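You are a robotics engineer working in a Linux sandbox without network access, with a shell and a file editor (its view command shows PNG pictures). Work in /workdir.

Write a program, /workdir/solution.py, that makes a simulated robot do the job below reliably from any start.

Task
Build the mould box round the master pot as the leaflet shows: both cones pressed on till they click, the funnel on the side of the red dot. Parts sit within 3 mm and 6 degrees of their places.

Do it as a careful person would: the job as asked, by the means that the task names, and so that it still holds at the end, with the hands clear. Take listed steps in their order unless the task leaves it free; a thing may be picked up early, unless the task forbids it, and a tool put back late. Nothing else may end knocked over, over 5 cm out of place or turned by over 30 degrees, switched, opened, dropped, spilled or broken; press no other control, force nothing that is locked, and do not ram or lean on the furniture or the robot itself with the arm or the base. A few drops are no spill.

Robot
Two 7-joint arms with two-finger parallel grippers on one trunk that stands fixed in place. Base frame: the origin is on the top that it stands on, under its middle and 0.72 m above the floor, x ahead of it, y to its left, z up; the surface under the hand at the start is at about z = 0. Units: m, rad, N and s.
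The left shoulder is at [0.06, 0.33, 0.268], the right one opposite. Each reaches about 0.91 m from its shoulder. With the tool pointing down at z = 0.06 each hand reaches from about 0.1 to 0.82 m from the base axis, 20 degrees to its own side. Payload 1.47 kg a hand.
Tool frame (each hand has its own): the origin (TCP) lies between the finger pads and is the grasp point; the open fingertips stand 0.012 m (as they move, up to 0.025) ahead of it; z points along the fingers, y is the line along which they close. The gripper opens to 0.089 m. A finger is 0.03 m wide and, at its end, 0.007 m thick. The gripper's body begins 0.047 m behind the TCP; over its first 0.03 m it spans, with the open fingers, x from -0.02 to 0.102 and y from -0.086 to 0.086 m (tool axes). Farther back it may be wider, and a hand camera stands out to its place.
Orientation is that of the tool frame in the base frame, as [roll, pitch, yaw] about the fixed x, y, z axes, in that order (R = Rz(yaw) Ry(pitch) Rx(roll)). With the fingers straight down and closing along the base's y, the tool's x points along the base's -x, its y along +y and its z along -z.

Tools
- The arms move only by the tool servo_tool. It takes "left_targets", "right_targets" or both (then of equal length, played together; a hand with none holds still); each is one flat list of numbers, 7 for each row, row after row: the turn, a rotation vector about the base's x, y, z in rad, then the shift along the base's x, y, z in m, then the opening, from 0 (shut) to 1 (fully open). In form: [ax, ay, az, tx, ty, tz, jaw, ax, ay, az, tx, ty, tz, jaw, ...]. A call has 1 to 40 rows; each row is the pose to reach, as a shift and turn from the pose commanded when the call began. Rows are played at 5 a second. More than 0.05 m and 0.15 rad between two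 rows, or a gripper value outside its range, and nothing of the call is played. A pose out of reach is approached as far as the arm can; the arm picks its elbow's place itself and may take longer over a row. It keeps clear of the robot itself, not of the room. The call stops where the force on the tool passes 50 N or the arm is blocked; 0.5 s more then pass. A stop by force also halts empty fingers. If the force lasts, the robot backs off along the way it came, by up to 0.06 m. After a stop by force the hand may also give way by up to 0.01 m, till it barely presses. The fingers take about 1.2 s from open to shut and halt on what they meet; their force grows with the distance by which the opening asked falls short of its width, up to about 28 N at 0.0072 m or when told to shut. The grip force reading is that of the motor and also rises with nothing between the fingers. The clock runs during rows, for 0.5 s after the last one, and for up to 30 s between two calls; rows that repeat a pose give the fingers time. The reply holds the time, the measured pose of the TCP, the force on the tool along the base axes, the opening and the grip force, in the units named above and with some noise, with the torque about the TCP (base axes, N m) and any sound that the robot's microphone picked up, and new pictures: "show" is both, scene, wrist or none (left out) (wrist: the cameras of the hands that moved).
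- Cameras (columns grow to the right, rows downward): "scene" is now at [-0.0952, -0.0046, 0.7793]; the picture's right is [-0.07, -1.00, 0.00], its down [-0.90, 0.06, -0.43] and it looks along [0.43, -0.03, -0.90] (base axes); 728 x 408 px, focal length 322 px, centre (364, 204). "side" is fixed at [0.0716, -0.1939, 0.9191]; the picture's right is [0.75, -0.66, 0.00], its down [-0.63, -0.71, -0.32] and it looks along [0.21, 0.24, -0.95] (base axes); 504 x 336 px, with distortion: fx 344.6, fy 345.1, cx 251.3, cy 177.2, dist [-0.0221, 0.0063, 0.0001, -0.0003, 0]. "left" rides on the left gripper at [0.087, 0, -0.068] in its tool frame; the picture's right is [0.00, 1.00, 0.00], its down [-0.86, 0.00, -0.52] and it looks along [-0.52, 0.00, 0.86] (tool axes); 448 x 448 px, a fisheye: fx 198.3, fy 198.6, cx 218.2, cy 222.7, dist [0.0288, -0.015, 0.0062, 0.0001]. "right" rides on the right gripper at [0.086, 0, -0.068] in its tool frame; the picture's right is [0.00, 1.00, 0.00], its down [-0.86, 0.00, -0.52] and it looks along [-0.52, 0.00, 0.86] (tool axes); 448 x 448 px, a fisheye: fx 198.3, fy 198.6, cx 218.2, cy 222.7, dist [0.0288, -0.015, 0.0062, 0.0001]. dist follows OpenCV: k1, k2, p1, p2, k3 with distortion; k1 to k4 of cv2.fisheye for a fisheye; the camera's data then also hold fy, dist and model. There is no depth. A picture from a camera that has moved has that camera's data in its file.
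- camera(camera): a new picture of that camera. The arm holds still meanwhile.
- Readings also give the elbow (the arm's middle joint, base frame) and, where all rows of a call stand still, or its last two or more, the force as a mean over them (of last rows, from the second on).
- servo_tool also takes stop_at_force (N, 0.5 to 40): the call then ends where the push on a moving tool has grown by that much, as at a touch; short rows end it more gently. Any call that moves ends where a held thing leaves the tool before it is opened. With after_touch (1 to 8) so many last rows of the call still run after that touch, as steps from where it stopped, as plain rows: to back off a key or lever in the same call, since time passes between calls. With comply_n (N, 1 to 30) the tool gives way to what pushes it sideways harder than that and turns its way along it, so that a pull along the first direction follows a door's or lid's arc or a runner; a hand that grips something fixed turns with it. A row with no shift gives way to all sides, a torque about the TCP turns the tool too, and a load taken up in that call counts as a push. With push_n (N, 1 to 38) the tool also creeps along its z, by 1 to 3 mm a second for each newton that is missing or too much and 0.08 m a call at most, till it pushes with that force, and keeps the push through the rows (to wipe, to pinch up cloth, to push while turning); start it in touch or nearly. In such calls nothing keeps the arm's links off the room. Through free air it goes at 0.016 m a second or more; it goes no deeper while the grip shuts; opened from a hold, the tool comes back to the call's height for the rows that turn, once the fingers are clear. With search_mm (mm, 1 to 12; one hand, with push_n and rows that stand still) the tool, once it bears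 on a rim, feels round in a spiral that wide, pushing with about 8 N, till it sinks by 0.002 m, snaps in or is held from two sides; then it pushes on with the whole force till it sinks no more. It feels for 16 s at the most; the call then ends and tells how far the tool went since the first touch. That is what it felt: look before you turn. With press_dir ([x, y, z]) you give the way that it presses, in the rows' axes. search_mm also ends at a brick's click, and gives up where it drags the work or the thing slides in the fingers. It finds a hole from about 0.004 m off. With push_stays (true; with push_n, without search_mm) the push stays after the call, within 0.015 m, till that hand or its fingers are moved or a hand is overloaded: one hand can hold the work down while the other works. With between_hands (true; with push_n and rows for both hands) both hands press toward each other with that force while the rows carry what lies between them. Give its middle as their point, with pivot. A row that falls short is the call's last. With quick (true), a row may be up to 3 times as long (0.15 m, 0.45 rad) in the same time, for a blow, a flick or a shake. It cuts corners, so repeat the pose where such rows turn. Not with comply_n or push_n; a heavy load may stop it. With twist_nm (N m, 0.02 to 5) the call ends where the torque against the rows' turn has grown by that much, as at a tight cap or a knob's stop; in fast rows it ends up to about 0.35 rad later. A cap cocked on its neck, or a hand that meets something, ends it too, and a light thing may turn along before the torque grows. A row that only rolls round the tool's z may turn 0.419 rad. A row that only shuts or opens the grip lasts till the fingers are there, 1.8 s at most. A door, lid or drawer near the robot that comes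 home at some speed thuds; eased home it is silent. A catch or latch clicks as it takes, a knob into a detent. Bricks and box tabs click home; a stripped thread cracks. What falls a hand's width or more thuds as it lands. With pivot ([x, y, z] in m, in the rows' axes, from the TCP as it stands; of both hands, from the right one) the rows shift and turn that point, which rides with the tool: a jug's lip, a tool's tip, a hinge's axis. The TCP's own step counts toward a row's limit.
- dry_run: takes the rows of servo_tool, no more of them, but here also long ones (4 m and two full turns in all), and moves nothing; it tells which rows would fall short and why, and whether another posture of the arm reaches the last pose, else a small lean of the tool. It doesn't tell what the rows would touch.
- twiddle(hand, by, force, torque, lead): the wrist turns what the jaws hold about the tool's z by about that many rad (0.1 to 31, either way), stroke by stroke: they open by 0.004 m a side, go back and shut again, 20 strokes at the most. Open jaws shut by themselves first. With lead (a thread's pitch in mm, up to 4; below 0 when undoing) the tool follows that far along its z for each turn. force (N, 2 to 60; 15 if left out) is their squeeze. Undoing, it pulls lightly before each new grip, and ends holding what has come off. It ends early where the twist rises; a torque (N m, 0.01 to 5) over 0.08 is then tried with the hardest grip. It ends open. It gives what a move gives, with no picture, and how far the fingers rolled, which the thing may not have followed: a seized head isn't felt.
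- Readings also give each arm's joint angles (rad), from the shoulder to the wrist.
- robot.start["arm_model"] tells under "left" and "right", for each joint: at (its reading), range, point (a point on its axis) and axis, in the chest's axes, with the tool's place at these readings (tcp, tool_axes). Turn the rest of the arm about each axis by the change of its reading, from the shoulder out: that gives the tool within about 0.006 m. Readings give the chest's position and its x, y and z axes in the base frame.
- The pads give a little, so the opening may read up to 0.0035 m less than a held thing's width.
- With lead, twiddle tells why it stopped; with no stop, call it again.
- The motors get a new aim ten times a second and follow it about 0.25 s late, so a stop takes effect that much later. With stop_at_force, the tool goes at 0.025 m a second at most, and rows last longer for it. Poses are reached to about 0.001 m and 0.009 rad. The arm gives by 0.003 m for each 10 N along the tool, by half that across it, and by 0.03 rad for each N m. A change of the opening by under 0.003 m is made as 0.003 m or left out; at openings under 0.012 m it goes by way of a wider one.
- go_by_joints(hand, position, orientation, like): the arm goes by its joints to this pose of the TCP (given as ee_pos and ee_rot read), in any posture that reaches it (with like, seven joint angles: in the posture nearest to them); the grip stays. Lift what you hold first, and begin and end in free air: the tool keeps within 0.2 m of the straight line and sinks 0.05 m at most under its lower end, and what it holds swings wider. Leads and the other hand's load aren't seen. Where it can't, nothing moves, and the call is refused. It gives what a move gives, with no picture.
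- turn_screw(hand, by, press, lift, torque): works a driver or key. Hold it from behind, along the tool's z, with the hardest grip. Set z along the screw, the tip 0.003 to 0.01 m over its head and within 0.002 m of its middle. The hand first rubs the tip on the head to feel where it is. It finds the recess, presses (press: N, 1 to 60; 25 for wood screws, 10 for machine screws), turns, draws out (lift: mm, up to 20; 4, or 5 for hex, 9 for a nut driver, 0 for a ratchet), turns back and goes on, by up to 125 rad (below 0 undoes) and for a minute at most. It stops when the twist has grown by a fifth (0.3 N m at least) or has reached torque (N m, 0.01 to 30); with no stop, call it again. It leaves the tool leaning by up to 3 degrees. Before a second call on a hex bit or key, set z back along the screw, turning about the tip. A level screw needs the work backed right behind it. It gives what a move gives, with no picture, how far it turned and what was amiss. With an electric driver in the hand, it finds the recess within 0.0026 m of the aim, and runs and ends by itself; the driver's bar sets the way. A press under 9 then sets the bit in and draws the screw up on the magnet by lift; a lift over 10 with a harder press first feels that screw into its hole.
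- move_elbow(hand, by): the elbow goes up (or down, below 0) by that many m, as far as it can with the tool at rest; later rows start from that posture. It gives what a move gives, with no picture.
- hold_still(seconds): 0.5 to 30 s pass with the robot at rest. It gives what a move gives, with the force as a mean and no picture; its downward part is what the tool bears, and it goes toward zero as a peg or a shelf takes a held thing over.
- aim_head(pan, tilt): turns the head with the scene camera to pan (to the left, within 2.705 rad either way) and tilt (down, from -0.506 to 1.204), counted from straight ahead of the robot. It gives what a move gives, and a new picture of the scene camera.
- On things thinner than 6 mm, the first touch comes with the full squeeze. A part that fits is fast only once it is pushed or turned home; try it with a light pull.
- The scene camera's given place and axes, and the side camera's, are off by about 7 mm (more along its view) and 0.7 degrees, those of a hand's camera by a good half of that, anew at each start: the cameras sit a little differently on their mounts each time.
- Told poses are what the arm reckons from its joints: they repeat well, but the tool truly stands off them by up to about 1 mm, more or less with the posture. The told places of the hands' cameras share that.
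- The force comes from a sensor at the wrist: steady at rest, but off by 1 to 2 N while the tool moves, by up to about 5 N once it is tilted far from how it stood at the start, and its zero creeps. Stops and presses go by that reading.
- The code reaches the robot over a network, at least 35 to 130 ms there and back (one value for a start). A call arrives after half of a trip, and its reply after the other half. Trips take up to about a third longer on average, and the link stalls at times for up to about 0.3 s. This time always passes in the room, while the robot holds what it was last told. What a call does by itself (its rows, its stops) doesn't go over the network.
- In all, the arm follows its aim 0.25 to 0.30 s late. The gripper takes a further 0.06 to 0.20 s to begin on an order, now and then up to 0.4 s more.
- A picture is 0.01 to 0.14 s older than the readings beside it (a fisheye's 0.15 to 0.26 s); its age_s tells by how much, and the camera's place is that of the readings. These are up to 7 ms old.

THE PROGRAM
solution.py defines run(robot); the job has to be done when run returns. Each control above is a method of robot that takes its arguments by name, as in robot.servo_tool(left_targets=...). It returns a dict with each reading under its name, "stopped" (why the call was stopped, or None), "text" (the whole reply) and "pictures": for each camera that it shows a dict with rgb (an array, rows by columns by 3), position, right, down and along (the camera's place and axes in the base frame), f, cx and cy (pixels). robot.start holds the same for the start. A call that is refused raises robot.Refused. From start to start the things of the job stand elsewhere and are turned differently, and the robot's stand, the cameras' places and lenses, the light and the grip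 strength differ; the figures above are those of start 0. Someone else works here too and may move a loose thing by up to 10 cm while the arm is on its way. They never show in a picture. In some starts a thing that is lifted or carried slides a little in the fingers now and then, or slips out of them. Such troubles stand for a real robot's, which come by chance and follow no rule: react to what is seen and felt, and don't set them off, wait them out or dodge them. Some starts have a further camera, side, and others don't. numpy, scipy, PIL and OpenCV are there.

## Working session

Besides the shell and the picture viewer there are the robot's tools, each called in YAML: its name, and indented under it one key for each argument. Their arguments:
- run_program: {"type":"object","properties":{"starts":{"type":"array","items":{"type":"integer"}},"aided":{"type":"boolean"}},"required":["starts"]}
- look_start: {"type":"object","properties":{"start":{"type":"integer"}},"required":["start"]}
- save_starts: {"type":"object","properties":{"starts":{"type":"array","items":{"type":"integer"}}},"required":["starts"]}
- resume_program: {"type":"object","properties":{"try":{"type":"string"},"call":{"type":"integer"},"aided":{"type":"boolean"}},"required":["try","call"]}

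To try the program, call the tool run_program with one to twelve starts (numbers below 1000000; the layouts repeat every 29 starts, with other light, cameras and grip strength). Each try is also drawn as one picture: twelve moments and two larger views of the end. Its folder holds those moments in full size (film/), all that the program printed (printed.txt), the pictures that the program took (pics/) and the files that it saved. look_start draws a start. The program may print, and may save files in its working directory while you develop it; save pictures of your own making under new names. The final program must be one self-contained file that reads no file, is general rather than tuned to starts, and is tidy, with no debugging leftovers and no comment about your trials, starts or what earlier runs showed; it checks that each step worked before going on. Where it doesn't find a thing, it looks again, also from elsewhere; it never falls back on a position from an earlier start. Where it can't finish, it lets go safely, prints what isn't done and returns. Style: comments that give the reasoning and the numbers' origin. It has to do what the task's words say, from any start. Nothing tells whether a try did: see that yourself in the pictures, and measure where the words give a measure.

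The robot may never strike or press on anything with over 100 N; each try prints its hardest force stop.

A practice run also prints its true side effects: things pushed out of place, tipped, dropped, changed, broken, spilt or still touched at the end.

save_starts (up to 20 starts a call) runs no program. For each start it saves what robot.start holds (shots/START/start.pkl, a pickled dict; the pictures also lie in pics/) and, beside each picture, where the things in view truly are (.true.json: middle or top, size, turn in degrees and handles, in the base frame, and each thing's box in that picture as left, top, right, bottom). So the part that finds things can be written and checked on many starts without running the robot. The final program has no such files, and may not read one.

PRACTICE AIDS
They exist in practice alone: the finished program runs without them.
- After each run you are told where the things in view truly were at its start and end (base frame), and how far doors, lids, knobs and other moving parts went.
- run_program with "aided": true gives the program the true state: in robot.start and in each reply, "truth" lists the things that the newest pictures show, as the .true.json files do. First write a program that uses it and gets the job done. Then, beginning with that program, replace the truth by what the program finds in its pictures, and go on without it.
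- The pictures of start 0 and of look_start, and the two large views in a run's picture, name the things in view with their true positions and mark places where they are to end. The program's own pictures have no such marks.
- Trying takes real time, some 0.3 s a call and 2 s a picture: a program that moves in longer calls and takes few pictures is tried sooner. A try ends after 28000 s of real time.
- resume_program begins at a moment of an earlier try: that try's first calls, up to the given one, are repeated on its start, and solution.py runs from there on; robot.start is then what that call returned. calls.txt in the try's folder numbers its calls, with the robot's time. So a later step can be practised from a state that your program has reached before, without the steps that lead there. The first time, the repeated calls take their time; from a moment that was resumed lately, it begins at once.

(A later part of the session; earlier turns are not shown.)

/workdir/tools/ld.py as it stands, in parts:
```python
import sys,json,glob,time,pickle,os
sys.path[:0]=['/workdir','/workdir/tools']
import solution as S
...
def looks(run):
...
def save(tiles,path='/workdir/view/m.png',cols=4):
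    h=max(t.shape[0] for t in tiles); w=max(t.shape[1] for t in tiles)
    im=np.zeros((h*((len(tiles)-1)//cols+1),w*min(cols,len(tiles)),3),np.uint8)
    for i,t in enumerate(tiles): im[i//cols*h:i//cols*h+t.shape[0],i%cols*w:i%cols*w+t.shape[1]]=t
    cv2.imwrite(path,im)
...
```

```bash
cd /workdir && grep -vE "fit (sure|plate)|route vias" runs/048_start137/log.txt | cut -c1-250 | sed -n '/===== the bridge/,$p' | head -90
```

```text
[314 390s] ===== the bridge
[316 395s] park right [ 0.037 -0.613 -0.026  2.293 -0.014  1.461  0.012]
[319 401s]    dry: left hand would fall short: row 22, 23, 24, 25, 26, 27, 28, 29 (row 22: the arm would meet the other arm; short by 0.037 m and 0.0 rad; another postur
[320 401s]    dry: left hand would fall short: row 27, 28, 29, 30, 31, 32, 33 (row 27: the arm would meet the other arm; short by 0.018 m and 0.07 rad; another posture o
[321 401s]    dry: left hand would fall short: row 18, 19, 20, 21 (row 18: the arm would meet the other arm; short by 0.018 m and 0.0 rad; another posture of the arm rea
[322 401s]    dry: left hand would fall short: row 28, 29, 30, 31, 32, 33, 34 (row 28: the arm would meet the other arm; short by 0.012 m and 0.0 rad; another posture of
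[323 401s]    dry: left hand would fall short: row 16, 17, 18, 19, 20 (row 16: the arm would meet the other arm; short by 0.006 m and 0.017 rad; another posture of the a
[324 401s]    dry: left hand would fall short: row 21, 22, 23, 24, 25 (row 21: the arm would meet the other arm; short by 0.006 m and 0.0 rad; another posture of the arm
[325 401s]    dry: left hand would fall short: row 25, 26, 27, 28, 29, 30, 31, 32 (row 25: the arm would meet the other arm; short by 0.027 m and 0.0 rad; another postur
[326 401s]    dry: left hand would fall short: row 31, 32, 33, 34, 35, 36, 37 (row 31: the arm would meet the other arm; short by 0.02 m and 0.087 rad; another posture o
[327 401s]    dry: left hand would fall short: row 21, 22, 23, 24 (row 21: the arm would meet the other arm; short by 0.021 m and 0.0 rad; another posture of the arm rea
[327 401s] park left [-0.003 -0.611  0.003  2.292  0.     1.461  0.   ]
[333 418s] map BRIDGE[ 167 -321] l0 y-91 g2 e[-1  1  0] | HOLDER[ 257 -271] l0 y179 g1 ; all: BFHP
[333 418s]    16 picks
[333 418s] unwind right [-0.965 -0.951  1.522  2.777  0.813  1.321  2.274]
[335 425s] park right [ 0.028 -0.607 -0.021  2.292 -0.012  1.461  0.012]
[338 431s]    dry: right hand would fall short: row 18, 19, 20, 21, 22, 23, 24, 25, 26, 27, 28, 29 (row 18: the arm would meet the robot's body; short by 0.011 m and 0.0
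[339 431s]    dry: right hand would fall short: row 15, 16, 17, 18, 19, 20 (row 15: the arm would meet the robot's body; short by 0.012 m and 0.0 rad; no clear posture r
[340 431s]    dry: right hand would fall short: row 18, 19, 20, 21, 22, 23 (row 18: the arm would meet the robot's body; short by 0.017 m and 0.175 rad; no clear posture
[340 431s] park right [-0.003 -0.609  0.003  2.293  0.     1.459  0.   ]
[342 438s] park left [-0.003 -0.607  0.     2.292  0.002  1.459 -0.005]
[344 444s] park right [-0.002 -0.609  0.002  2.292  0.     1.461  0.002]
[347 450s]    dry: left hand would fall short: row 21, 22, 23, 24, 25, 26, 27, 28, 29, 30, 31, 32, 33, 34 (row 21: the arm would meet the other arm; short by 0.036 m and
[348 450s]    dry: left hand would fall short: row 18, 19, 20, 21, 22, 23 (row 18: the arm would meet the other arm; short by 0.034 m and 0.0 rad; no clear posture reach
[349 450s]    dry: left hand would fall short: row 27, 28, 29, 30, 31, 32, 33, 34, 35, 36 (row 27: the arm would meet the other arm; short by 0.037 m and 0.087 rad; no c
[349 450s] no plan: refused 10
[349 450s]    290 picks
[349 450s] park left [ 0.    -0.609 -0.002  2.292  0.002  1.459  0.   ]
[352 461s]    dry: right hand would fall short: row 16, 17, 18, 19, 20, 21 (row 16: the arm would meet the robot's body; short by 0.01 m and 0.0 rad; no clear posture re
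[353 461s]    dry: right hand would fall short: row 19, 20, 21, 22, 23, 24, 25, 26, 27, 28 (row 19: the arm would meet the robot's body; short by 0.029 m and 0.0 rad; no
[354 461s]    dry: right hand would fall short: row 25, 26, 27, 28, 29, 30, 31, 32, 33, 34 (row 25: the arm would meet the robot's body; short by 0.008 m and 0.035 rad; 
[355 461s]    dry: right hand would fall short: row 28, 29, 30, 31, 32, 33, 34, 35 (row 28: the arm would meet the robot's body; short by 0.036 m and 0.0 rad; no clear p
[356 461s]    dry: right hand would fall short: row 22, 23, 24, 25, 26, 27, 28, 29 (row 22: the arm would meet the robot's body; short by 0.034 m and 0.0 rad; no clear p
[357 461s]    dry: right hand would fall short: row 18, 19, 20, 21, 22 (row 18: the arm would meet the robot's body; short by 0.012 m and 0.0 rad; no clear posture reach
[358 461s]    dry: right hand would fall short: row 16, 17, 18, 19, 20, 21 (row 16: the arm would meet the robot's body; short by 0.012 m and 0.0 rad; no clear posture r
[359 461s]    dry: right hand would fall short: row 19, 20, 21, 22, 23, 24, 25, 26, 27, 28, 29 (row 19: the arm would meet the robot's body; short by 0.009 m and 0.0 rad
[360 461s]    dry: right hand would fall short: row 18, 19, 20, 21, 22, 23 (row 18: the arm would meet the robot's body; short by 0.011 m and 0.105 rad; no clear posture
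[360 461s] park right [ 0.    -0.607  0.     2.292  0.     1.459 -0.002]
[362 469s] park left [-0.002 -0.611  0.003  2.292 -0.002  1.461  0.002]
[365 476s]    dry: right hand would fall short: row 18, 19, 20, 21, 22 (row 18: the arm would meet the robot's body; short by 0.009 m and 0.0 rad; no clear posture reach
[366 476s]    dry: right hand would fall short: row 22, 23, 24, 25, 26, 27, 28, 29 (row 22: the arm would meet the robot's body; short by 0.014 m and 0.0 rad; no clear p
[367 476s]    dry: right hand would fall short: row 18, 19, 20, 21, 22 (row 18: the arm would meet the robot's body; short by 0.009 m and 0.0 rad; no clear posture reach
[368 476s]    dry: right hand would fall short: row 19, 20, 21, 22, 23, 24, 25, 26, 27, 28, 29, 30, 31, 32, 33, 34, 35, 36 (row 19: the arm would meet the robot's body; 
[369 476s]    dry: right hand would fall short: row 17, 18, 19, 20, 21, 22 (row 17: the arm would meet the robot's body; short by 0.023 m and 0.0 rad; no clear posture r
[370 476s]    dry: right hand would fall short: row 26, 27, 28, 29, 30, 31, 32, 33, 34, 35 (row 26: the arm would meet the robot's body; short by 0.021 m and 0.105 rad; 
[371 476s]    dry: right hand would fall short: row 19, 20, 21, 22, 23, 24, 25, 26, 27, 28, 29 (row 19: the arm would meet the robot's body; short by 0.02 m and 0.0 rad;
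[372 476s]    dry: right hand would fall short: row 21, 22, 23, 24, 25, 26, 27, 28 (row 21: the arm would meet the robot's body; short by 0.014 m and 0.0 rad; no clear p
[373 476s]    dry: right hand would fall short: row 27, 28, 29, 30, 31, 32, 33, 34 (row 27: the arm would meet the robot's body; short by 0.009 m and 0.0 rad; no clear p
[374 476s]    dry: right hand would fall short: row 17, 18, 19, 20, 21 (row 17: the arm would meet the robot's body; short by 0.009 m and 0.0 rad; no clear posture reach
[375 476s]    dry: right hand would fall short: row 16, 17, 18, 19, 20, 21 (row 16: the arm would meet the robot's body; short by 0.01 m and 0.0 rad; no clear posture re
[376 476s]    dry: right hand would fall short: row 18, 19, 20, 21, 22, 23, 24, 25, 26, 27, 28 (row 18: the arm would meet the robot's body; short by 0.007 m and 0.0 rad
[377 476s]    dry: right hand would fall short: row 17, 18, 19, 20, 21, 22 (row 17: the arm would meet the robot's body; short by 0.009 m and 0.07 rad; no clear posture 
[378 476s]    dry: right hand would fall short: row 18, 19, 20, 21, 22, 23, 24, 25, 26, 27 (row 18: the arm would meet the robot's body; short by 0.04 m and 0.0 rad; no 
[379 476s]    dry: right hand would fall short: row 25, 26, 27, 28, 29, 30, 31, 32, 33, 34 (row 25: the arm would meet the robot's body; short by 0.02 m and 0.07 rad; no
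[380 476s]    dry: right hand would fall short: row 16, 17, 18, 19, 20, 21 (row 16: the arm would meet the robot's body; short by 0.018 m and 0.0 rad; no clear posture r
[380 476s] no plan: refused 12
[380 476s] park right [-0.003 -0.609 -0.002  2.293  0.003  1.459 -0.007]
[386 491s] map BRIDGE[ 167 -321] l0 y-91 g0 | FUNNEL[ 177 -167] l0 y-2 g2 e[0 0 0] ; all: BFHP
[386 491s]    2098 picks
[388 491s] plan left pick [ 177 -167   51] h-92 t0 open 56 place [ 380 -180   51] h-92 t0 refused 0
[391 507s]    fit found: x [-0.   0.5 -0.   0.  -0.  -0. ] swell -0.3 merit 0.83 n 60
[398 515s] gripped 39.5 of 40; off [-0.5  0.3  0.4] F [0.1 0.  0. ]
[402 522s] put down [-0.6  0.4  0.3]
[407 527s] map BRIDGE[ 163 -293] l0 y110 g0 | FUNNEL[ 379 -179] l0 y-8 g1 e[-1  1  0] | HOLDER[ 261 -270] l0 y-180 g1 ; all: BFHP
[411 533s] map BRIDGE[ 167 -297] l0 y93 g0 | HOLDER[ 261 -269] l0 y-180 g1 ; all: BFHP
[415 535s] map BRIDGE[ 167 -306] l0 y92 g0 | HOLDER[ 262 -269] l0 y180 g1 ; all: BFHP
[416 535s]    dry: left hand would fall short: row 3, 4, 29, 30, 31, 32, 33, 34 (row 3: the arm would meet the other arm; short by 0.031 m and 0.0 rad; no clear posture 
[417 535s]    dry: left hand would fall short: row 4, 5, 6, 7, 8, 9, 10 (row 4: the arm would meet the other arm; short by 0.004 m and 0.017 rad; no clear posture reache
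[418 535s]    dry: left hand would fall short: row 3, 4, 25, 26, 27, 28, 29, 30 (row 3: the arm would meet the other arm; short by 0.031 m and 0.0 rad; no clear posture 
[419 535s]    dry: left hand would fall short: row 3, 4, 29, 30, 31, 32, 33 (row 3: the arm would meet the other arm; short by 0.031 m and 0.0 rad; no clear posture reac
[420 535s]    dry: left hand would fall short: row 3, 4, 5, 6, 7, 8, 9, 10, 11 (row 3: the arm would meet the other arm; short by 0.015 m and 0.0 rad; no clear posture r
[421 535s]    dry: left hand would fall short: row 3, 4, 25, 26, 27, 28, 29 (row 3: the arm would meet the other arm; short by 0.031 m and 0.0 rad; no clear posture reac
[422 535s]    dry: left hand would fall short: row 3, 4, 30, 31, 32, 33, 34 (row 3: the arm would meet the other arm; short by 0.031 m and 0.0 rad; no clear posture reac
[423 535s]    dry: left hand would fall short: row 5, 6, 7, 8, 9, 10, 11, 12 (row 5: the arm would meet the other arm; short by 0.014 m and 0.122 rad; no clear posture r
[424 535s]    dry: left hand would fall short: row 3, 4, 25, 26, 27, 28, 29, 30 (row 3: the arm would meet the other arm; short by 0.031 m and 0.0 rad; no clear posture 
[425 535s]    dry: left hand would fall short: row 3, 4, 26, 27, 28, 29, 30, 31, 32 (row 3: the arm would meet the other arm; short by 0.031 m and 0.0 rad; no clear post
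[426 535s]    dry: left hand would fall short: row 5, 6, 7, 8, 9, 10, 11 (row 5: the arm would meet the other arm; short by 0.003 m and 0.017 rad; no clear posture reach
[427 535s]    dry: left hand would fall short: row 3, 4, 30, 31, 32, 33, 34, 35, 36 (row 3: the arm would meet the other arm; short by 0.031 m and 0.0 rad; no clear post
[428 535s]    dry: left hand would fall short: row 3, 4, 29, 30, 31, 32, 33 (row 3: the arm would meet the other arm; short by 0.031 m and 0.0 rad; no clear posture reac
[429 535s]    dry: left hand would fall short: row 3, 4, 5, 6, 7, 8, 9, 10, 11, 12 (row 3: the arm would meet the other arm; short by 0.025 m and 0.0 rad; no clear postu
[430 535s]    dry: left hand would fall short: row 3, 4, 25, 26, 27, 28, 29 (row 3: the arm would meet the other arm; short by 0.031 m and 0.0 rad; no clear posture reac
[431 535s]    dry: left hand would fall short: row 3, 4, 30, 31, 32, 33 (row 3: the arm would meet the other arm; short by 0.031 m and 0.0 rad; no clear posture reaches 
[432 535s]    dry: left hand would fall short: row 3, 4, 5, 6, 7, 8, 9, 10, 11, 12, 13 (row 3: the arm would meet the other arm; short by 0.015 m and 0.0 rad; no clear p
[433 535s]    dry: left hand would fall short: row 3, 4, 25, 26, 27, 28, 29 (row 3: the arm would meet the other arm; short by 0.031 m and 0.0 rad; no clear posture reac
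[434 535s]    dry: left hand would fall short: row 2, 3, 4, 5, 6, 7 (row 2: the arm would meet the other arm; short by 0.009 m and 0.0 rad; another posture of the arm re
[435 535s]    dry: left hand would fall short: row 3, 4 (row 3: the arm would meet the other arm; short by 0.031 m and 0.0 rad; another posture of the arm reaches the la
[436 535s]    dry: left hand would fall short: row 3, 4 (row 3: the arm would meet the other arm; short by 0.031 m and 0.0 rad; another posture of the arm reaches the la
[437 541s]    reply: None {'left hand out of reach, approached as far as the arm can': 'row 15 (row 15: the arm would meet the other arm; short by 0.007 m and 0.0 rad)'}
[438 541s]    dry: left hand would fall short: row 1, 18, 19, 20, 21, 22 (row 1: the arm would meet the other arm; short by 0.03 m and 0.0 rad; another posture of the ar
[439 541s]    dry: left hand would fall short: row 1, 2, 25, 26, 27, 28, 29, 30, 31 (row 1: the arm would meet the other arm; short by 0.03 m and 0.0 rad; another postur
```

```bash
cd /workdir && grep -vE "fit (sure|plate)|route vias|dry:" runs/048_start137/log.txt | cut -c1-250 | sed -n '/^\[437 /,$p' | head -30; echo ......; grep -vE "fit (sure|plate)|route vias" runs/048_start135/log.txt | cut -c1-250 | sed -n '/===== the first long/,$p' | head -120
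```

```text
[437 541s]    reply: None {'left hand out of reach, approached as far as the arm can': 'row 15 (row 15: the arm would meet the other arm; short by 0.007 m and 0.0 rad)'}
[456 544s]    reply: None {'left hand out of reach, approached as far as the arm can': 'row 1 (row 1: the arm would meet the other arm; short by 0.005 m and 0.0 rad)'}
[456 544s] TROUBLE it could not be made out
[459 546s] map BRIDGE[ 167 -321] l0 y-90 g2 e[-1  1  0] | HOLDER[ 261 -270] l0 y-180 g2 ; all: BFHP
[459 546s]    24 picks
[463 547s]    reply: None {'left hand out of reach, approached as far as the arm can': 'row 1 (row 1: the arm would meet the other arm; short by 0.005 m and 0.0 rad)'}
[463 547s] TROUBLE the left arm has no clear way out
[466 549s] map  ; all: BFHP
[466 549s]    24 picks
[470 550s]    reply: None {'left hand out of reach, approached as far as the arm can': 'row 1 (row 1: the arm would meet the other arm; short by 0.005 m and 0.0 rad)'}
[470 550s] TROUBLE the left arm has no clear way out
[473 552s] map  ; all: BFHP
[473 552s]    24 picks
[477 553s]    reply: None {'left hand out of reach, approached as far as the arm can': 'row 1 (row 1: the arm would meet the other arm; short by 0.005 m and 0.0 rad)'}
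[477 553s] TROUBLE the left arm has no clear way out
[480 555s] map  ; all: BFHP
[480 555s]    24 picks
[484 556s]    reply: None {'left hand out of reach, approached as far as the arm can': 'row 1 (row 1: the arm would meet the other arm; short by 0.005 m and 0.0 rad)'}
[484 556s] TROUBLE the left arm has no clear way out
[487 558s] map  ; all: BFHP
[487 558s]    24 picks
[491 559s]    reply: None {'left hand out of reach, approached as far as the arm can': 'row 1 (row 1: the arm would meet the other arm; short by 0.005 m and 0.0 rad)'}
[491 559s] TROUBLE the left arm has no clear way out
[494 561s] map  ; all: BFHP
[494 561s]    24 picks
[498 562s]    reply: None {'left hand out of reach, approached as far as the arm can': 'row 1 (row 1: the arm would meet the other arm; short by 0.005 m and 0.0 rad)'}
[498 562s] TROUBLE the left arm has no clear way out
[501 564s] map  ; all: BFHP
[501 564s]    24 picks
[505 565s]    reply: None {'left hand out of reach, approached as far as the arm can': 'row 1 (row 1: the arm would meet the other arm; short by 0.005 m and 0.0 rad)'}
......
[187 272s] ===== the first long wall
[187 272s]    308 picks
[189 272s] plan left pick [262 281  86] h91 t20 open 22 place [331 133  86] h-90 t20 refused 0
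[192 281s]    fit found: x [-0.4  1.1 -0.   6.4  0.  -5. ] swell -0.2 merit 0.65 n 95
[199 290s] gripped 5.9 of 6; off [ 0.1  0.6 -0.4] F [-1.4  0.1  0. ]
[202 293s]    reply: stopped in row 5 (left hand): the held thing left the tool; the commanded pose is now the measured one {}
[202 293s] TROUBLE it slipped
[205 295s] map FUNNEL[136 168] l0 y10 g1 e[-1  1  0] | PIN[ 106 -110] l90 y-23 g1 e[ 1 -3  0] | LONG_WALL[260 260] l0 y-136 g0 ; all: BFHLP
[209 302s] map LONG_WALL[255 240] l0 y68 g0 | FUNNEL[137 166] l0 y16 g1 e[ 0 -1  0] | PIN[188 251] l90 y-147 g1 e[ 83 358   0] ; all: BFHLP
[221 321s]    tumbled: [0.45 0.64 0.45 0.64 0.44 0.63] [288 207  20] x[0.39 0.92 0.  ] z[-0.92  0.39  0.  ]
[221 321s]    fit tumbled: x [  1.5  -0.8  -3.5  70.1 400.8  16.2] swell -0.3 merit 0.64 n 530
[221 321s] map LONG_WALL[249 223] l90 y157 g2 e[0 0 1] ; all: BFHLP
[221 321s]    0 picks
[221 321s] no plan: refused 0
[221 321s]    0 picks
[221 321s] no plan: refused 0
[221 321s]    0 picks
[221 321s] no plan: refused 0
[223 335s] park left [ 0.539 -0.67  -0.379  2.285 -0.227  1.494  0.253]
[229 349s] map LONG_WALL[249 223] l90 y157 g0 | FUNNEL[137 168] l0 y8 g1 e[0 1 0] ; all: BFHL
[229 349s] TROUBLE it is no longer where it was
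[232 353s] map FUNNEL[137 167] l0 y19 g1 e[0 0 0] | PIN[ 117 -138] l90 y84 g0 ; all: BFHLP
[232 353s]    312 picks
[234 353s] plan right pick [207 255  86] h91 t20 open 22 place [331  42  86] h90 t20 refused 0
[237 362s]    fit found: x [ -0.5  -1.   -0.    0.5  -0.1 -29.7] swell -0.1 merit 0.22 n 100
[237 362s] TROUBLE it is not as it was
[240 364s] map LONG_WALL[205 314] l0 y-91 g0 | PIN[200 387] l90 y113 g1 e[ 95 494   0] ; all: BFHLLP
[244 368s] map BRIDGE[348 -65] l0 y47 g1 e[-1 -2  0] | FUNNEL[137 168] l0 y4 g1 e[0 1 0] ; all: BFHLLP
[248 371s] map FUNNEL[137 168] l0 y9 g1 e[0 1 0] ; all: BFHLLP
[260 386s]    tumbled: [0.08 0.09 0.09 0.09 0.07 0.07 0.07 0.09] [270 240 111] x[-0.1  -0.94 -0.32] z[-0.9   0.23 -0.38]
[260 386s]    fit tumbled: x [ -1.6  -0.    0.8 -80.3  32.4  -6.2] swell 0.4 merit 0.09 n 500
[260 386s] TROUBLE it could not be made out
[263 391s] map FUNNEL[135 168] l0 y13 g1 e[-2  1  0] ; all: BFHLP
[264 391s]    dry: right hand would fall short: row 31, 32, 33, 34, 35 (row 31: the arm would meet the other arm; short by 0.012 m and 0.052 rad; no clear posture reache
[265 391s]    dry: right hand would fall short: row 21, 22, 23 (row 21: the arm would meet the other arm; short by 0.011 m and 0.0 rad; no clear posture reaches the last
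[266 391s]    dry: right hand would fall short: row 19, 20, 21, 22, 23, 24, 25, 26, 27, 28 (row 19: the arm would meet the other arm; short by 0.002 m and 0.07 rad; no c
[270 399s] map FUNNEL[136 167] l0 y-12 g1 e[-1  0  0] | PIN[201 251] l90 y-129 g1 e[ 96 358   0] ; all: BFHLP
[271 399s]    dry: right hand would fall short: row 6, 7, 8, 9, 10, 11 (row 6: the arm would meet the other arm; short by 0.016 m and 0.122 rad; no clear posture reaches
[272 399s]    dry: right hand would fall short: row 34, 35, 36, 37 (row 34: the arm would meet the other arm; short by 0.013 m and 0.052 rad; no clear posture reaches th
[273 399s]    dry: right hand would fall short: row 26, 27, 28, 29 (row 26: the arm would meet the other arm; short by 0.012 m and 0.0 rad; no clear posture reaches the 
[274 399s]    dry: right hand would fall short: row 5, 6, 7, 8, 9, 10 (row 5: the arm would meet the other arm; short by 0.005 m and 0.035 rad; no clear posture reaches 
[275 399s]    dry: right hand would fall short: row 26, 27, 28, 29 (row 26: the arm would meet the other arm; short by 0.013 m and 0.0 rad; no clear posture reaches the 
[276 399s]    dry: right hand would fall short: row 30, 31, 32, 33 (row 30: the arm would meet the other arm; short by 0.015 m and 0.052 rad; no clear posture reaches th
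[277 399s]    dry: right hand would fall short: row 3, 4, 5, 6, 7, 8, 9, 10, 11, 12, 13, 14, 15, 16, 17 (row 3: the arm would meet the other arm; short by 0.009 m and 0.
[281 403s] map FUNNEL[136 167] l0 y-3 g1 e[-1  0  0] ; all: BFHLP
[282 403s]    dry: right hand would fall short: row 8, 9, 10, 11, 12, 13 (row 8: the arm would meet the other arm; short by 0.017 m and 0.14 rad; no clear posture reache
[283 403s]    dry: right hand would fall short: row 18, 19, 20 (row 18: the arm would meet the other arm; short by 0.011 m and 0.052 rad; no clear posture reaches the la
[284 403s]    dry: right hand would fall short: row 26, 27, 28, 29, 30 (row 26: the arm would meet the other arm; short by 0.01 m and 0.0 rad; no clear posture reaches t
[285 403s]    dry: right hand would fall short: row 26, 27, 28, 29 (row 26: the arm would meet the other arm; short by 0.026 m and 0.0 rad; no clear posture reaches the 
[286 403s]    dry: right hand would fall short: row 5, 6, 7, 8, 9, 10, 11 (row 5: the arm would meet the other arm; short by 0.005 m and 0.052 rad; no clear posture reac
[287 403s]    dry: right hand would fall short: row 18, 19, 20 (row 18: the arm would meet the other arm; short by 0.026 m and 0.122 rad; no clear posture reaches the la
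[288 403s]    dry: right hand would fall short: row 8, 9, 10, 11, 12 (row 8: the arm would meet the other arm; short by 0.017 m and 0.14 rad; no clear posture reaches th
[289 403s]    dry: right hand would fall short: row 18, 19, 20 (row 18: the arm would meet the other arm; short by 0.011 m and 0.052 rad; no clear posture reaches the la
[290 403s]    dry: right hand would fall short: row 26, 27, 28, 29 (row 26: the arm would meet the other arm; short by 0.01 m and 0.0 rad; no clear posture reaches the l
[291 403s]    dry: right hand would fall short: row 20, 21, 22 (row 20: the arm would meet the other arm; short by 0.012 m and 0.052 rad; no clear posture reaches the la
[292 403s]    dry: right hand would fall short: row 26, 27, 28, 29, 30 (row 26: the arm would meet the other arm; short by 0.01 m and 0.0 rad; no clear posture reaches t
[293 403s]    dry: right hand would fall short: row 8, 9, 10, 11, 12, 13, 14, 15 (row 8: the arm would meet the other arm; short by 0.005 m and 0.052 rad; no clear postu
[294 403s]    dry: right hand would fall short: row 4, 5, 6, 7, 8, 9, 10, 11, 12, 13, 14, 15, 16, 17, 18, 19, 20, 21, 22, 23 (row 4: the arm would meet the other arm; sh
[295 403s]    dry: right hand would fall short: row 26, 27, 28, 29 (row 26: the arm would meet the other arm; short by 0.023 m and 0.0 rad; no clear posture reaches the 
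[296 403s]    dry: right hand would fall short: row 6, 7, 8, 9, 10, 11, 12, 13 (row 6: the arm would meet the other arm; short by 0.013 m and 0.14 rad; no clear posture 
[297 403s]    dry: right hand would fall short: row 19, 20, 21 (row 19: the arm would meet the other arm; short by 0.031 m and 0.157 rad; no clear posture reaches the la
[299 412s] park right [ 0.452 -0.646 -0.316  2.283 -0.19   1.489  0.204]
[309 435s] park left [-0.017 -0.607  0.012  2.292  0.005  1.461 -0.007]
[312 440s]    dry: right hand would fall short: row 33, 34, 35, 36 (row 33: the arm would meet the other arm; short by 0.011 m and 0.0 rad; no clear posture reaches the 
[313 440s]    dry: right hand would fall short: row 23, 24 (row 23: the arm would meet the other arm; short by 0.033 m and 0.0 rad; no clear posture reaches the last pos
[314 440s]    dry: right hand would fall short: row 25, 26, 27, 28 (row 25: the arm would meet the other arm; short by 0.008 m and 0.017 rad; no clear posture reaches th
[315 440s]    dry: right hand would fall short: row 26, 27, 28, 29 (row 26: the arm would meet the other arm; short by 0.005 m and 0.017 rad; no clear posture reaches th
[316 440s]    dry: right hand would fall short: row 22, 23, 24, 25, 26 (row 22: the arm would meet the other arm; short by 0.013 m and 0.0 rad; no clear posture reaches 
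[317 440s]    dry: right hand would fall short: row 34, 35, 36, 37 (row 34: the arm would meet the other arm; short by 0.005 m and 0.0 rad; no clear posture reaches the 
[318 440s]    dry: right hand would fall short: row 20, 21, 22, 23, 24, 25, 26, 27, 28, 29, 30, 31, 32, 33, 34, 35 (row 20: the arm would meet the other arm; short by 0.
[318 440s] park right [ 0.003 -0.611  0.     2.295 -0.002  1.457  0.002]
[325 453s]    dry: left hand would fall short: row 34 (row 34: the arm would meet the robot's body; short by 0.007 m and 0.0 rad; another posture of the arm reaches the 
[326 453s]    dry: left hand would fall short: row 29 (row 29: the arm would meet the robot's body; short by 0.009 m and 0.0 rad; another posture of the arm reaches the 
[327 453s]    dry: left hand would fall short: row 19 (row 19: the arm would meet the robot's body; short by 0.023 m and 0.0 rad; another posture of the arm reaches the 
[329 460s] park left [-0.148 -0.62   0.106  2.297  0.061  1.459 -0.072]
[332 466s]    dry: right hand would fall short: row 21, 22, 23, 24, 25, 26, 27 (row 21: the arm would meet the other arm; short by 0.036 m and 0.0 rad; no clear posture 
[333 466s]    dry: right hand would fall short: row 26, 27, 28, 29, 30 (row 26: the arm would meet the other arm; short by 0.007 m and 0.0 rad; no clear posture reaches 
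[334 466s]    dry: right hand would fall short: row 26, 27, 28, 29, 30 (row 26: the arm would meet the other arm; short by 0.005 m and 0.0 rad; no clear posture reaches 
[334 466s] park right [ 0.    -0.616  0.     2.297  0.     1.457  0.   ]
[340 480s]    tumbled: [0.09 0.09 0.04 0.05 0.13 0.11 0.13 0.13] [196 278  82] x[ 0.   -1.   -0.04] z[ 0.83 -0.02  0.55]
[340 480s]    fit tumbled: x [  -1.2    4.8   -5.9 -141.5  -88.    20.2] swell -0.1 merit 0.13 n 552
[340 480s] TROUBLE it could not be made out
[343 485s] map FUNNEL[138 166] l0 y9 g1 e[ 1 -1  0] | PIN[190 254] l90 y-137 g1 e[ 85 361   0] ; all: BFHP
[345 490s] park left [-0.077 -0.611  0.052  2.292  0.033  1.461 -0.035]
[352 502s] map LONG_WALL[202 322] l0 y90 g0 | LONG_WALL[247 231] l0 y67 g0 | FUNNEL[136 167] l0 y9 g1 e[-1  0  0] | PIN[ 116 -138] l90 y76 g0 ; all: BFHLLP
[364 521s]    tumbled: [0.35 0.5  0.11 0.08] [287 206  20] x[-0.41 -0.91  0.01] z[-0.91  0.41  0.01]
[364 521s]    fit tumbled: x [  12.1   -2.5  -26.7 -309.8  405.8 -175.3] swell -0.4 merit 0.50 n 550
[364 521s] map LONG_WALL[249 223] l90 y156 g2 e[0 0 1] ; all: BFHLLP
[364 521s]    0 picks
[364 521s] no plan: refused 0
[364 521s]    0 picks
[364 521s] no plan: refused 0
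[364 521s]    0 picks
[364 521s] no plan: refused 0
[368 534s] map LONG_WALL[249 223] l90 y156 g0 | FUNNEL[137 166] l0 y6 g2 e[ 0 -1  0] | PIN[ 119 -140] l90 y83 g0 ; all: BFHLLP
[368 534s]    1798 picks
[368 534s] unwind right [-0.534 -0.412  2.033  2.22   0.527  0.803  0.625]
[370 551s] park right [-0.185 -0.618  0.131  2.293  0.077  1.461 -0.082]
[374 556s] plan right pick [136 155  51] h81 t-0 open 56 place [ 418 -171   51] h81 t0 refused 0
[377 563s]    fit found: x [-0.4  0.3 -0.  -0.  -0.  -0. ] swell -0.2 merit 0.87 n 60
[381 570s] gripped 39.2 of 40; off [-0.1 -0.2 -0.4] F [ 0.1 -0.1  0.7]
[385 579s] put down [0.5 0.2 0. ]
[390 583s] map PIN[ 120 -140] l90 y87 g0 | BRIDGE[349 -62] l0 y47 g1 e[0 1 0] | FUNNEL[ 420 -160] l0 y2 g1 e[0 0 0] ; all: BFHLLP
[392 587s] park right [-0.002 -0.613  0.002  2.295  0.002  1.459 -0.002]
[399 601s] map LONG_WALL[232 255] l0 y106 g0 | PIN[ 118 -138] l90 y81 g0 ; all: BFHLLLP
[400 601s]    dry: right hand would fall short: row 10, 11, 12, 13, 14, 15 (row 10: the arm would meet the other arm; short by 0.005 m and 0.07 rad; no clear posture rea
[401 601s]    dry: right hand would fall short: row 33, 34 (row 33: the arm would meet the other arm; short by 0.034 m and 0.0 rad; no clear posture reaches the last pos
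[402 601s]    dry: right hand would fall short: row 28, 29 (row 28: the arm would meet the other arm; short by 0.034 m and 0.0 rad; no clear posture reaches the last pos
[414 619s]    tumbled: [0.07 0.08 0.09 0.11 0.09 0.08] [206.7 315.    2.5] yaw-90.5 lean5.7
[414 619s]    fit tumbled: x [  -3.7    2.2   -1.7   -5.7 -100.2  -21.2] swell -0.6 merit 0.13 n 326
[414 619s] TROUBLE it could not be made out
[417 624s] map LONG_WALL[241 255] l0 y114 g0 | PIN[188 247] l90 y179 g0 | PIN[ 114 -136] l90 y69 g0 ; all: BFHLLLPP
[419 630s] park right [ 0.195 -0.618 -0.141  2.293 -0.079  1.463  0.089]
[426 641s] map LONG_WALL[222 243] l0 y99 g0 | LONG_WALL[194 316] l0 y100 g0 | LONG_WALL[255 199] l0 y70 g0 | PIN[212 177] l90 y172 g1 e[107 284   0] ; all: BFHLLLP
[430 647s] map LONG_WALL[239 251] l0 y117 g0 | BRIDGE[351 -63] l0 y48 g1 e[2 0 0] | PIN[189 255] l90 y151 g1 e[ 84 362   0] ; all: BFHLLLP
[436 657s] park left [ 0.045 -0.607 -0.033  2.29  -0.019  1.461  0.026]
[447 678s]    tumbled: [0.46 0.66 0.46 0.66] [287 207  20] x[-0.4  -0.92  0.01] z[-0.92  0.4   0.01]
[447 678s]    fit tumbled: x [  0.1  -1.6   2.8  74.9 147.5  14.8] swell -0.3 merit 0.66 n 533
[447 678s] map LONG_WALL[249 223] l90 y157 g2 e[0 0 1] ; all: BFHLLP
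[447 678s]    0 picks
```

View /workdir/runs/048_start134/film.png

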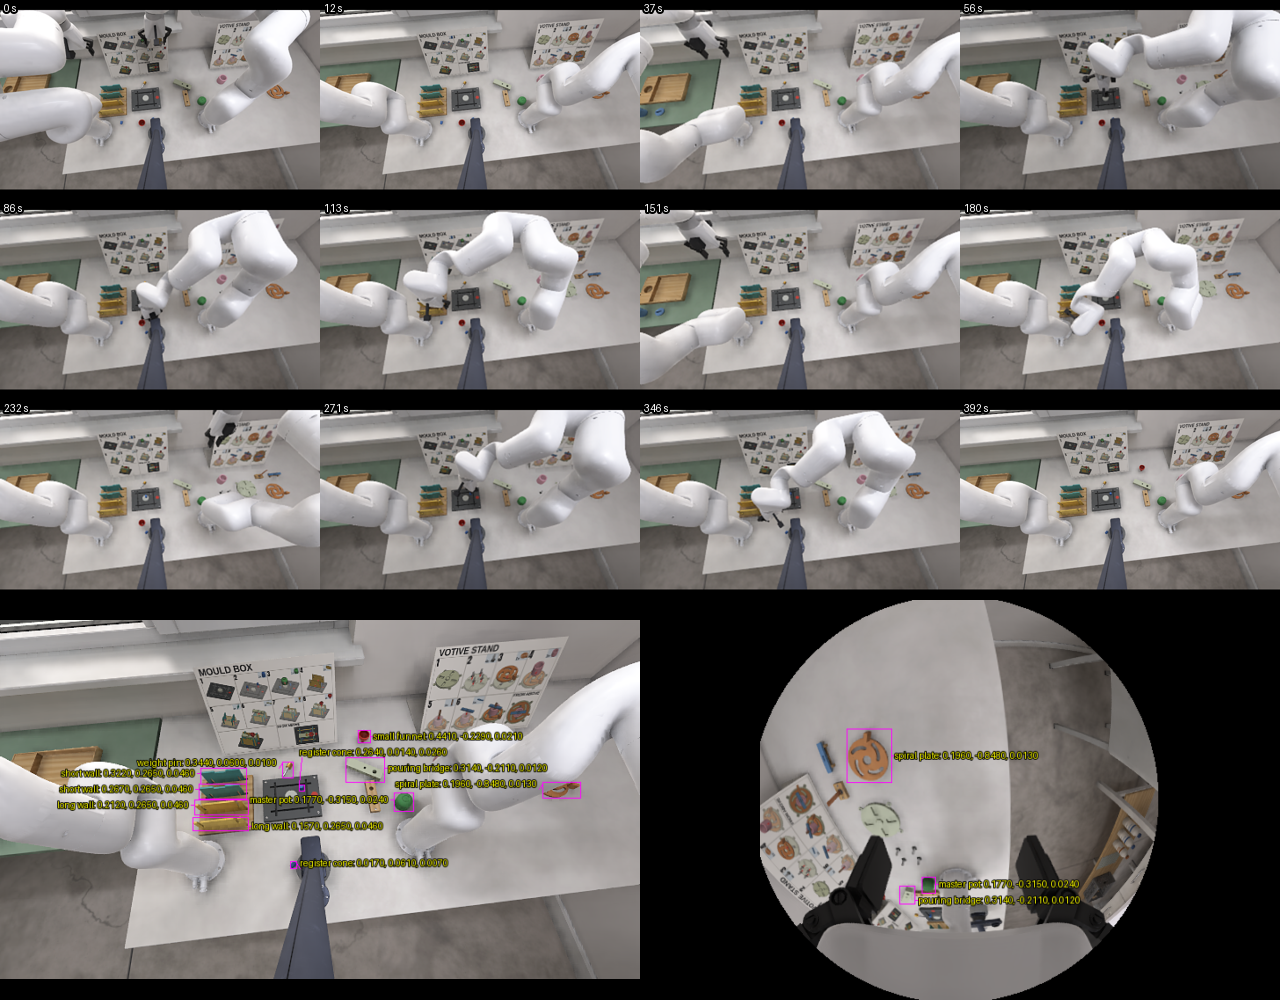

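View /workdir/runs/048_start135/film.png

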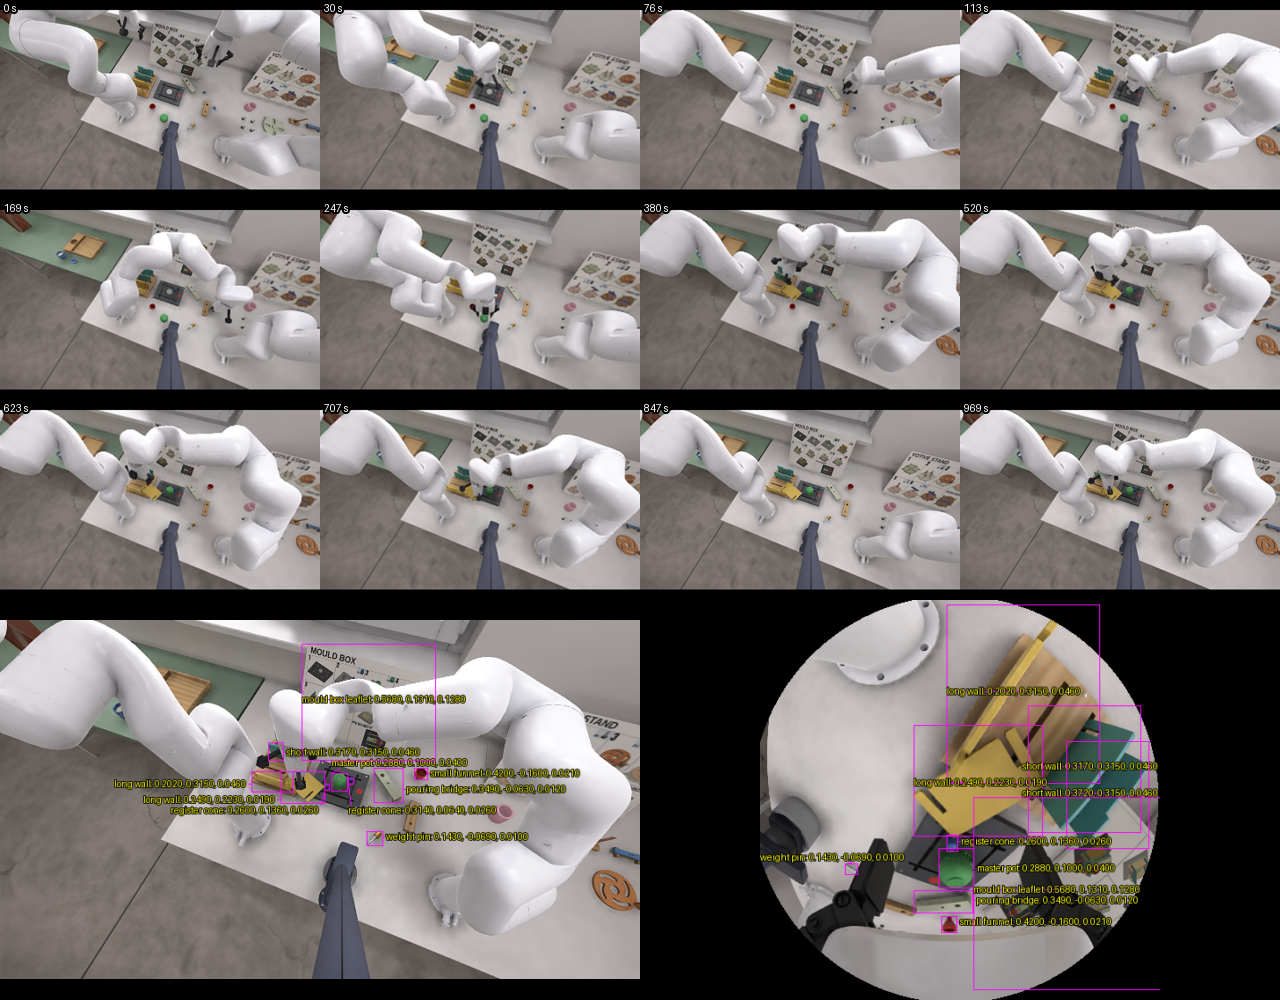

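```bash
cd /workdir && ls runs/048_start135/pics | grep png | tr '\n' ' ' | cut -c1-1500; ls runs | grep -E "start(21|50|79|108|137)$"; for r in $(ls runs | grep -E "start(21|50|79|108)$"); do echo == $r; grep -vE "fit (sure|plate)|route vias|dry:" runs/$r/log.txt | sed -n '/===== the bridge/,/===== the weight/p' | grep -E "plan|picks|TROUBLE" | cut -c1-200; done
```

```text
000_left.png 000_right.png 000_scene.png 000_side.png 007_scene.png 013_left.png 018_left.png 023_left.png 034_right.png 039_right.png 044_right.png 049_right.png 055_right.png 076_right.png 082_right.png 096_right.png 100_right.png 112_right.png 117_right.png 128_left.png 147_left.png 153_left.png 166_left.png 169_left.png 182_left.png 187_left.png 194_left.png 207_left.png 210_left.png 219_left.png 225_left.png 239_left.png 243_left.png 248_left.png 252_left.png 257_left.png 266_right.png 269_right.png 275_right.png 278_right.png 282_right.png 286_right.png 290_right.png 295_right.png 299_right.png 302_right.png 309_right.png 321_right.png 347_left.png 366_left.png 383_left.png 386_left.png 390_scene.png 395_right.png 399_right.png 403_right.png 408_right.png 412_right.png 422_right.png 436_right.png 440_scene.png 445_right.png 452_right.png 456_right.png 460_right.png 464_right.png 468_scene.png 473_left.png 477_left.png 481_left.png 490_right.png 495_right.png 514_right.png 518_right.png 528_left.png 545_left.png 549_scene.png 554_left.png 558_left.png 566_right.png 570_right.png 576_right.png 589_right.png 592_right.png 597_scene.png 602_right.png 606_right.png 610_right.png 614_right.png 617_right.png 621_scene.png 626_left.png 630_left.png 638_right.png 642_right.png 648_right.png 661_right.png 665_right.png 668_right.png 675_right.png 
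019_start21
025_start21
035_start79
043_start108
048_start137
== 019_start21
== 025_start21
[406 528s]    26 picks
[408 536s] no plan: refused 10
[408 536s]    324 picks
[419 536s] plan right cost 15.9 pick [ 168 -261   33] h-90 t45 open 50 place [ 425 -262   33] h-75 t45 refused 3
[439 583s]    220 picks
[443 591s] plan right cost 1.7 pick [ 441 -320   31] h105 t0 open 50 place [287   0 103] h90 t0 refused 0
== 035_start79
[334 421s]    10 picks
[340 442s] no plan: refused 4
[340 442s]    276 picks
[367 469s] no plan: refused 12
[373 482s]    2102 picks
[375 482s] plan left cost 0.8 pick [ 178 -167   51] h-93 t0 open 56 place [ 380 -200   51] h-93 t0 refused 0
[430 566s]    38 picks
[452 610s] no plan: refused 12
[452 610s]    656 picks
[466 624s] plan right cost 14.8 pick [ 169 -249   30] h90 t-25 open 50 place [ 440 -267   31] h90 t-25 refused 3
[493 662s]    216 picks
[495 662s] plan right cost 1.1 pick [ 440 -338   31] h90 t-0 open 50 place [287   0 103] h90 t-0 refused 0
== 043_start108
[527 675s]    28 picks
[545 716s] no plan: refused 12
[545 716s]    528 picks
[564 730s] plan right pick [ 169 -249   30] h-90 t25 open 50 place [ 404 -257   30] h-60 t25 refused 4
[575 751s] TROUBLE it slipped
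[650 866s]    36 picks
[668 912s] no plan: refused 12
[668 912s]    598 picks
[683 926s] plan right pick [ 170 -249   30] h-90 t25 open 50 place [ 405 -257   31] h-60 t25 refused 3
[702 956s]    220 picks
[704 956s] plan right pick [ 441 -320   31] h120 t0 open 50 place [287   0 103] h90 t-0 refused 0grep: runs/019_start21/log.txt: No such file or directory
```

```bash
cd /workdir && ls runs/048_start134/pics | grep png | tr '\n' ' '; echo; ls runs/048_start137/pics | grep png | tr '\n' ' '; cat > /tmp/v1.py <<'EOF'
import sys
sys.path[:0]=['/workdir','/workdir/tools']
from ld import *
t=[]
for run,calls in (('048_start134',(43,54,188)),('048_start137',(333,459)),('048_start135',(209,))):
    L=looks(run)
    for c in calls:
        im=cv2.imread(L[c]['png']); cv2.putText(im,f'{run[-3:]} {c}',(5,20),0,0.6,(0,255,255),2); t.append(cv2.resize(im,(600,600)))
save(t,cols=3)
EOF
python3 /tmp/v1.py
```

```text
000_left.png 000_right.png 000_scene.png 000_side.png 007_scene.png 013_left.png 018_left.png 023_left.png 034_right.png 039_right.png 044_right.png 049_right.png 055_right.png 068_right.png 073_right.png 078_right.png 083_right.png 103_right.png 121_right.png 127_right.png 141_right.png 152_right.png 164_right.png 167_right.png 180_right.png 184_right.png 188_right.png 195_right.png 213_right.png 216_right.png 222_right.png 225_right.png 228_right.png 231_right.png 234_right.png 238_right.png 241_right.png 244_right.png 247_right.png 250_right.png 253_right.png 
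000_left.png 000_right.png 000_scene.png 000_side.png 006_scene.png 012_left.png 017_left.png 022_left.png 033_right.png 038_right.png 043_right.png 048_right.png 055_right.png 075_right.png 081_right.png 095_right.png 098_right.png 108_right.png 119_right.png 125_right.png 143_right.png 149_right.png 162_right.png 165_right.png 176_right.png 180_right.png 186_right.png 199_right.png 202_right.png 212_right.png 217_right.png 230_right.png 233_right.png 243_right.png 247_right.png 252_right.png 265_right.png 268_right.png 278_right.png 282_right.png 287_right.png 300_right.png 303_right.png 313_right.png 317_right.png 322_right.png 335_right.png 338_right.png 349_right.png 353_right.png 373_right.png 429_left.png 435_left.png 451_left.png 456_left.png 460_left.png 504_left.png 511_left.png 518_left.png 525_left.png 532_left.png 540_left.png 547_left.png 554_left.png 561_left.png 568_left.png 575_left.png 
```

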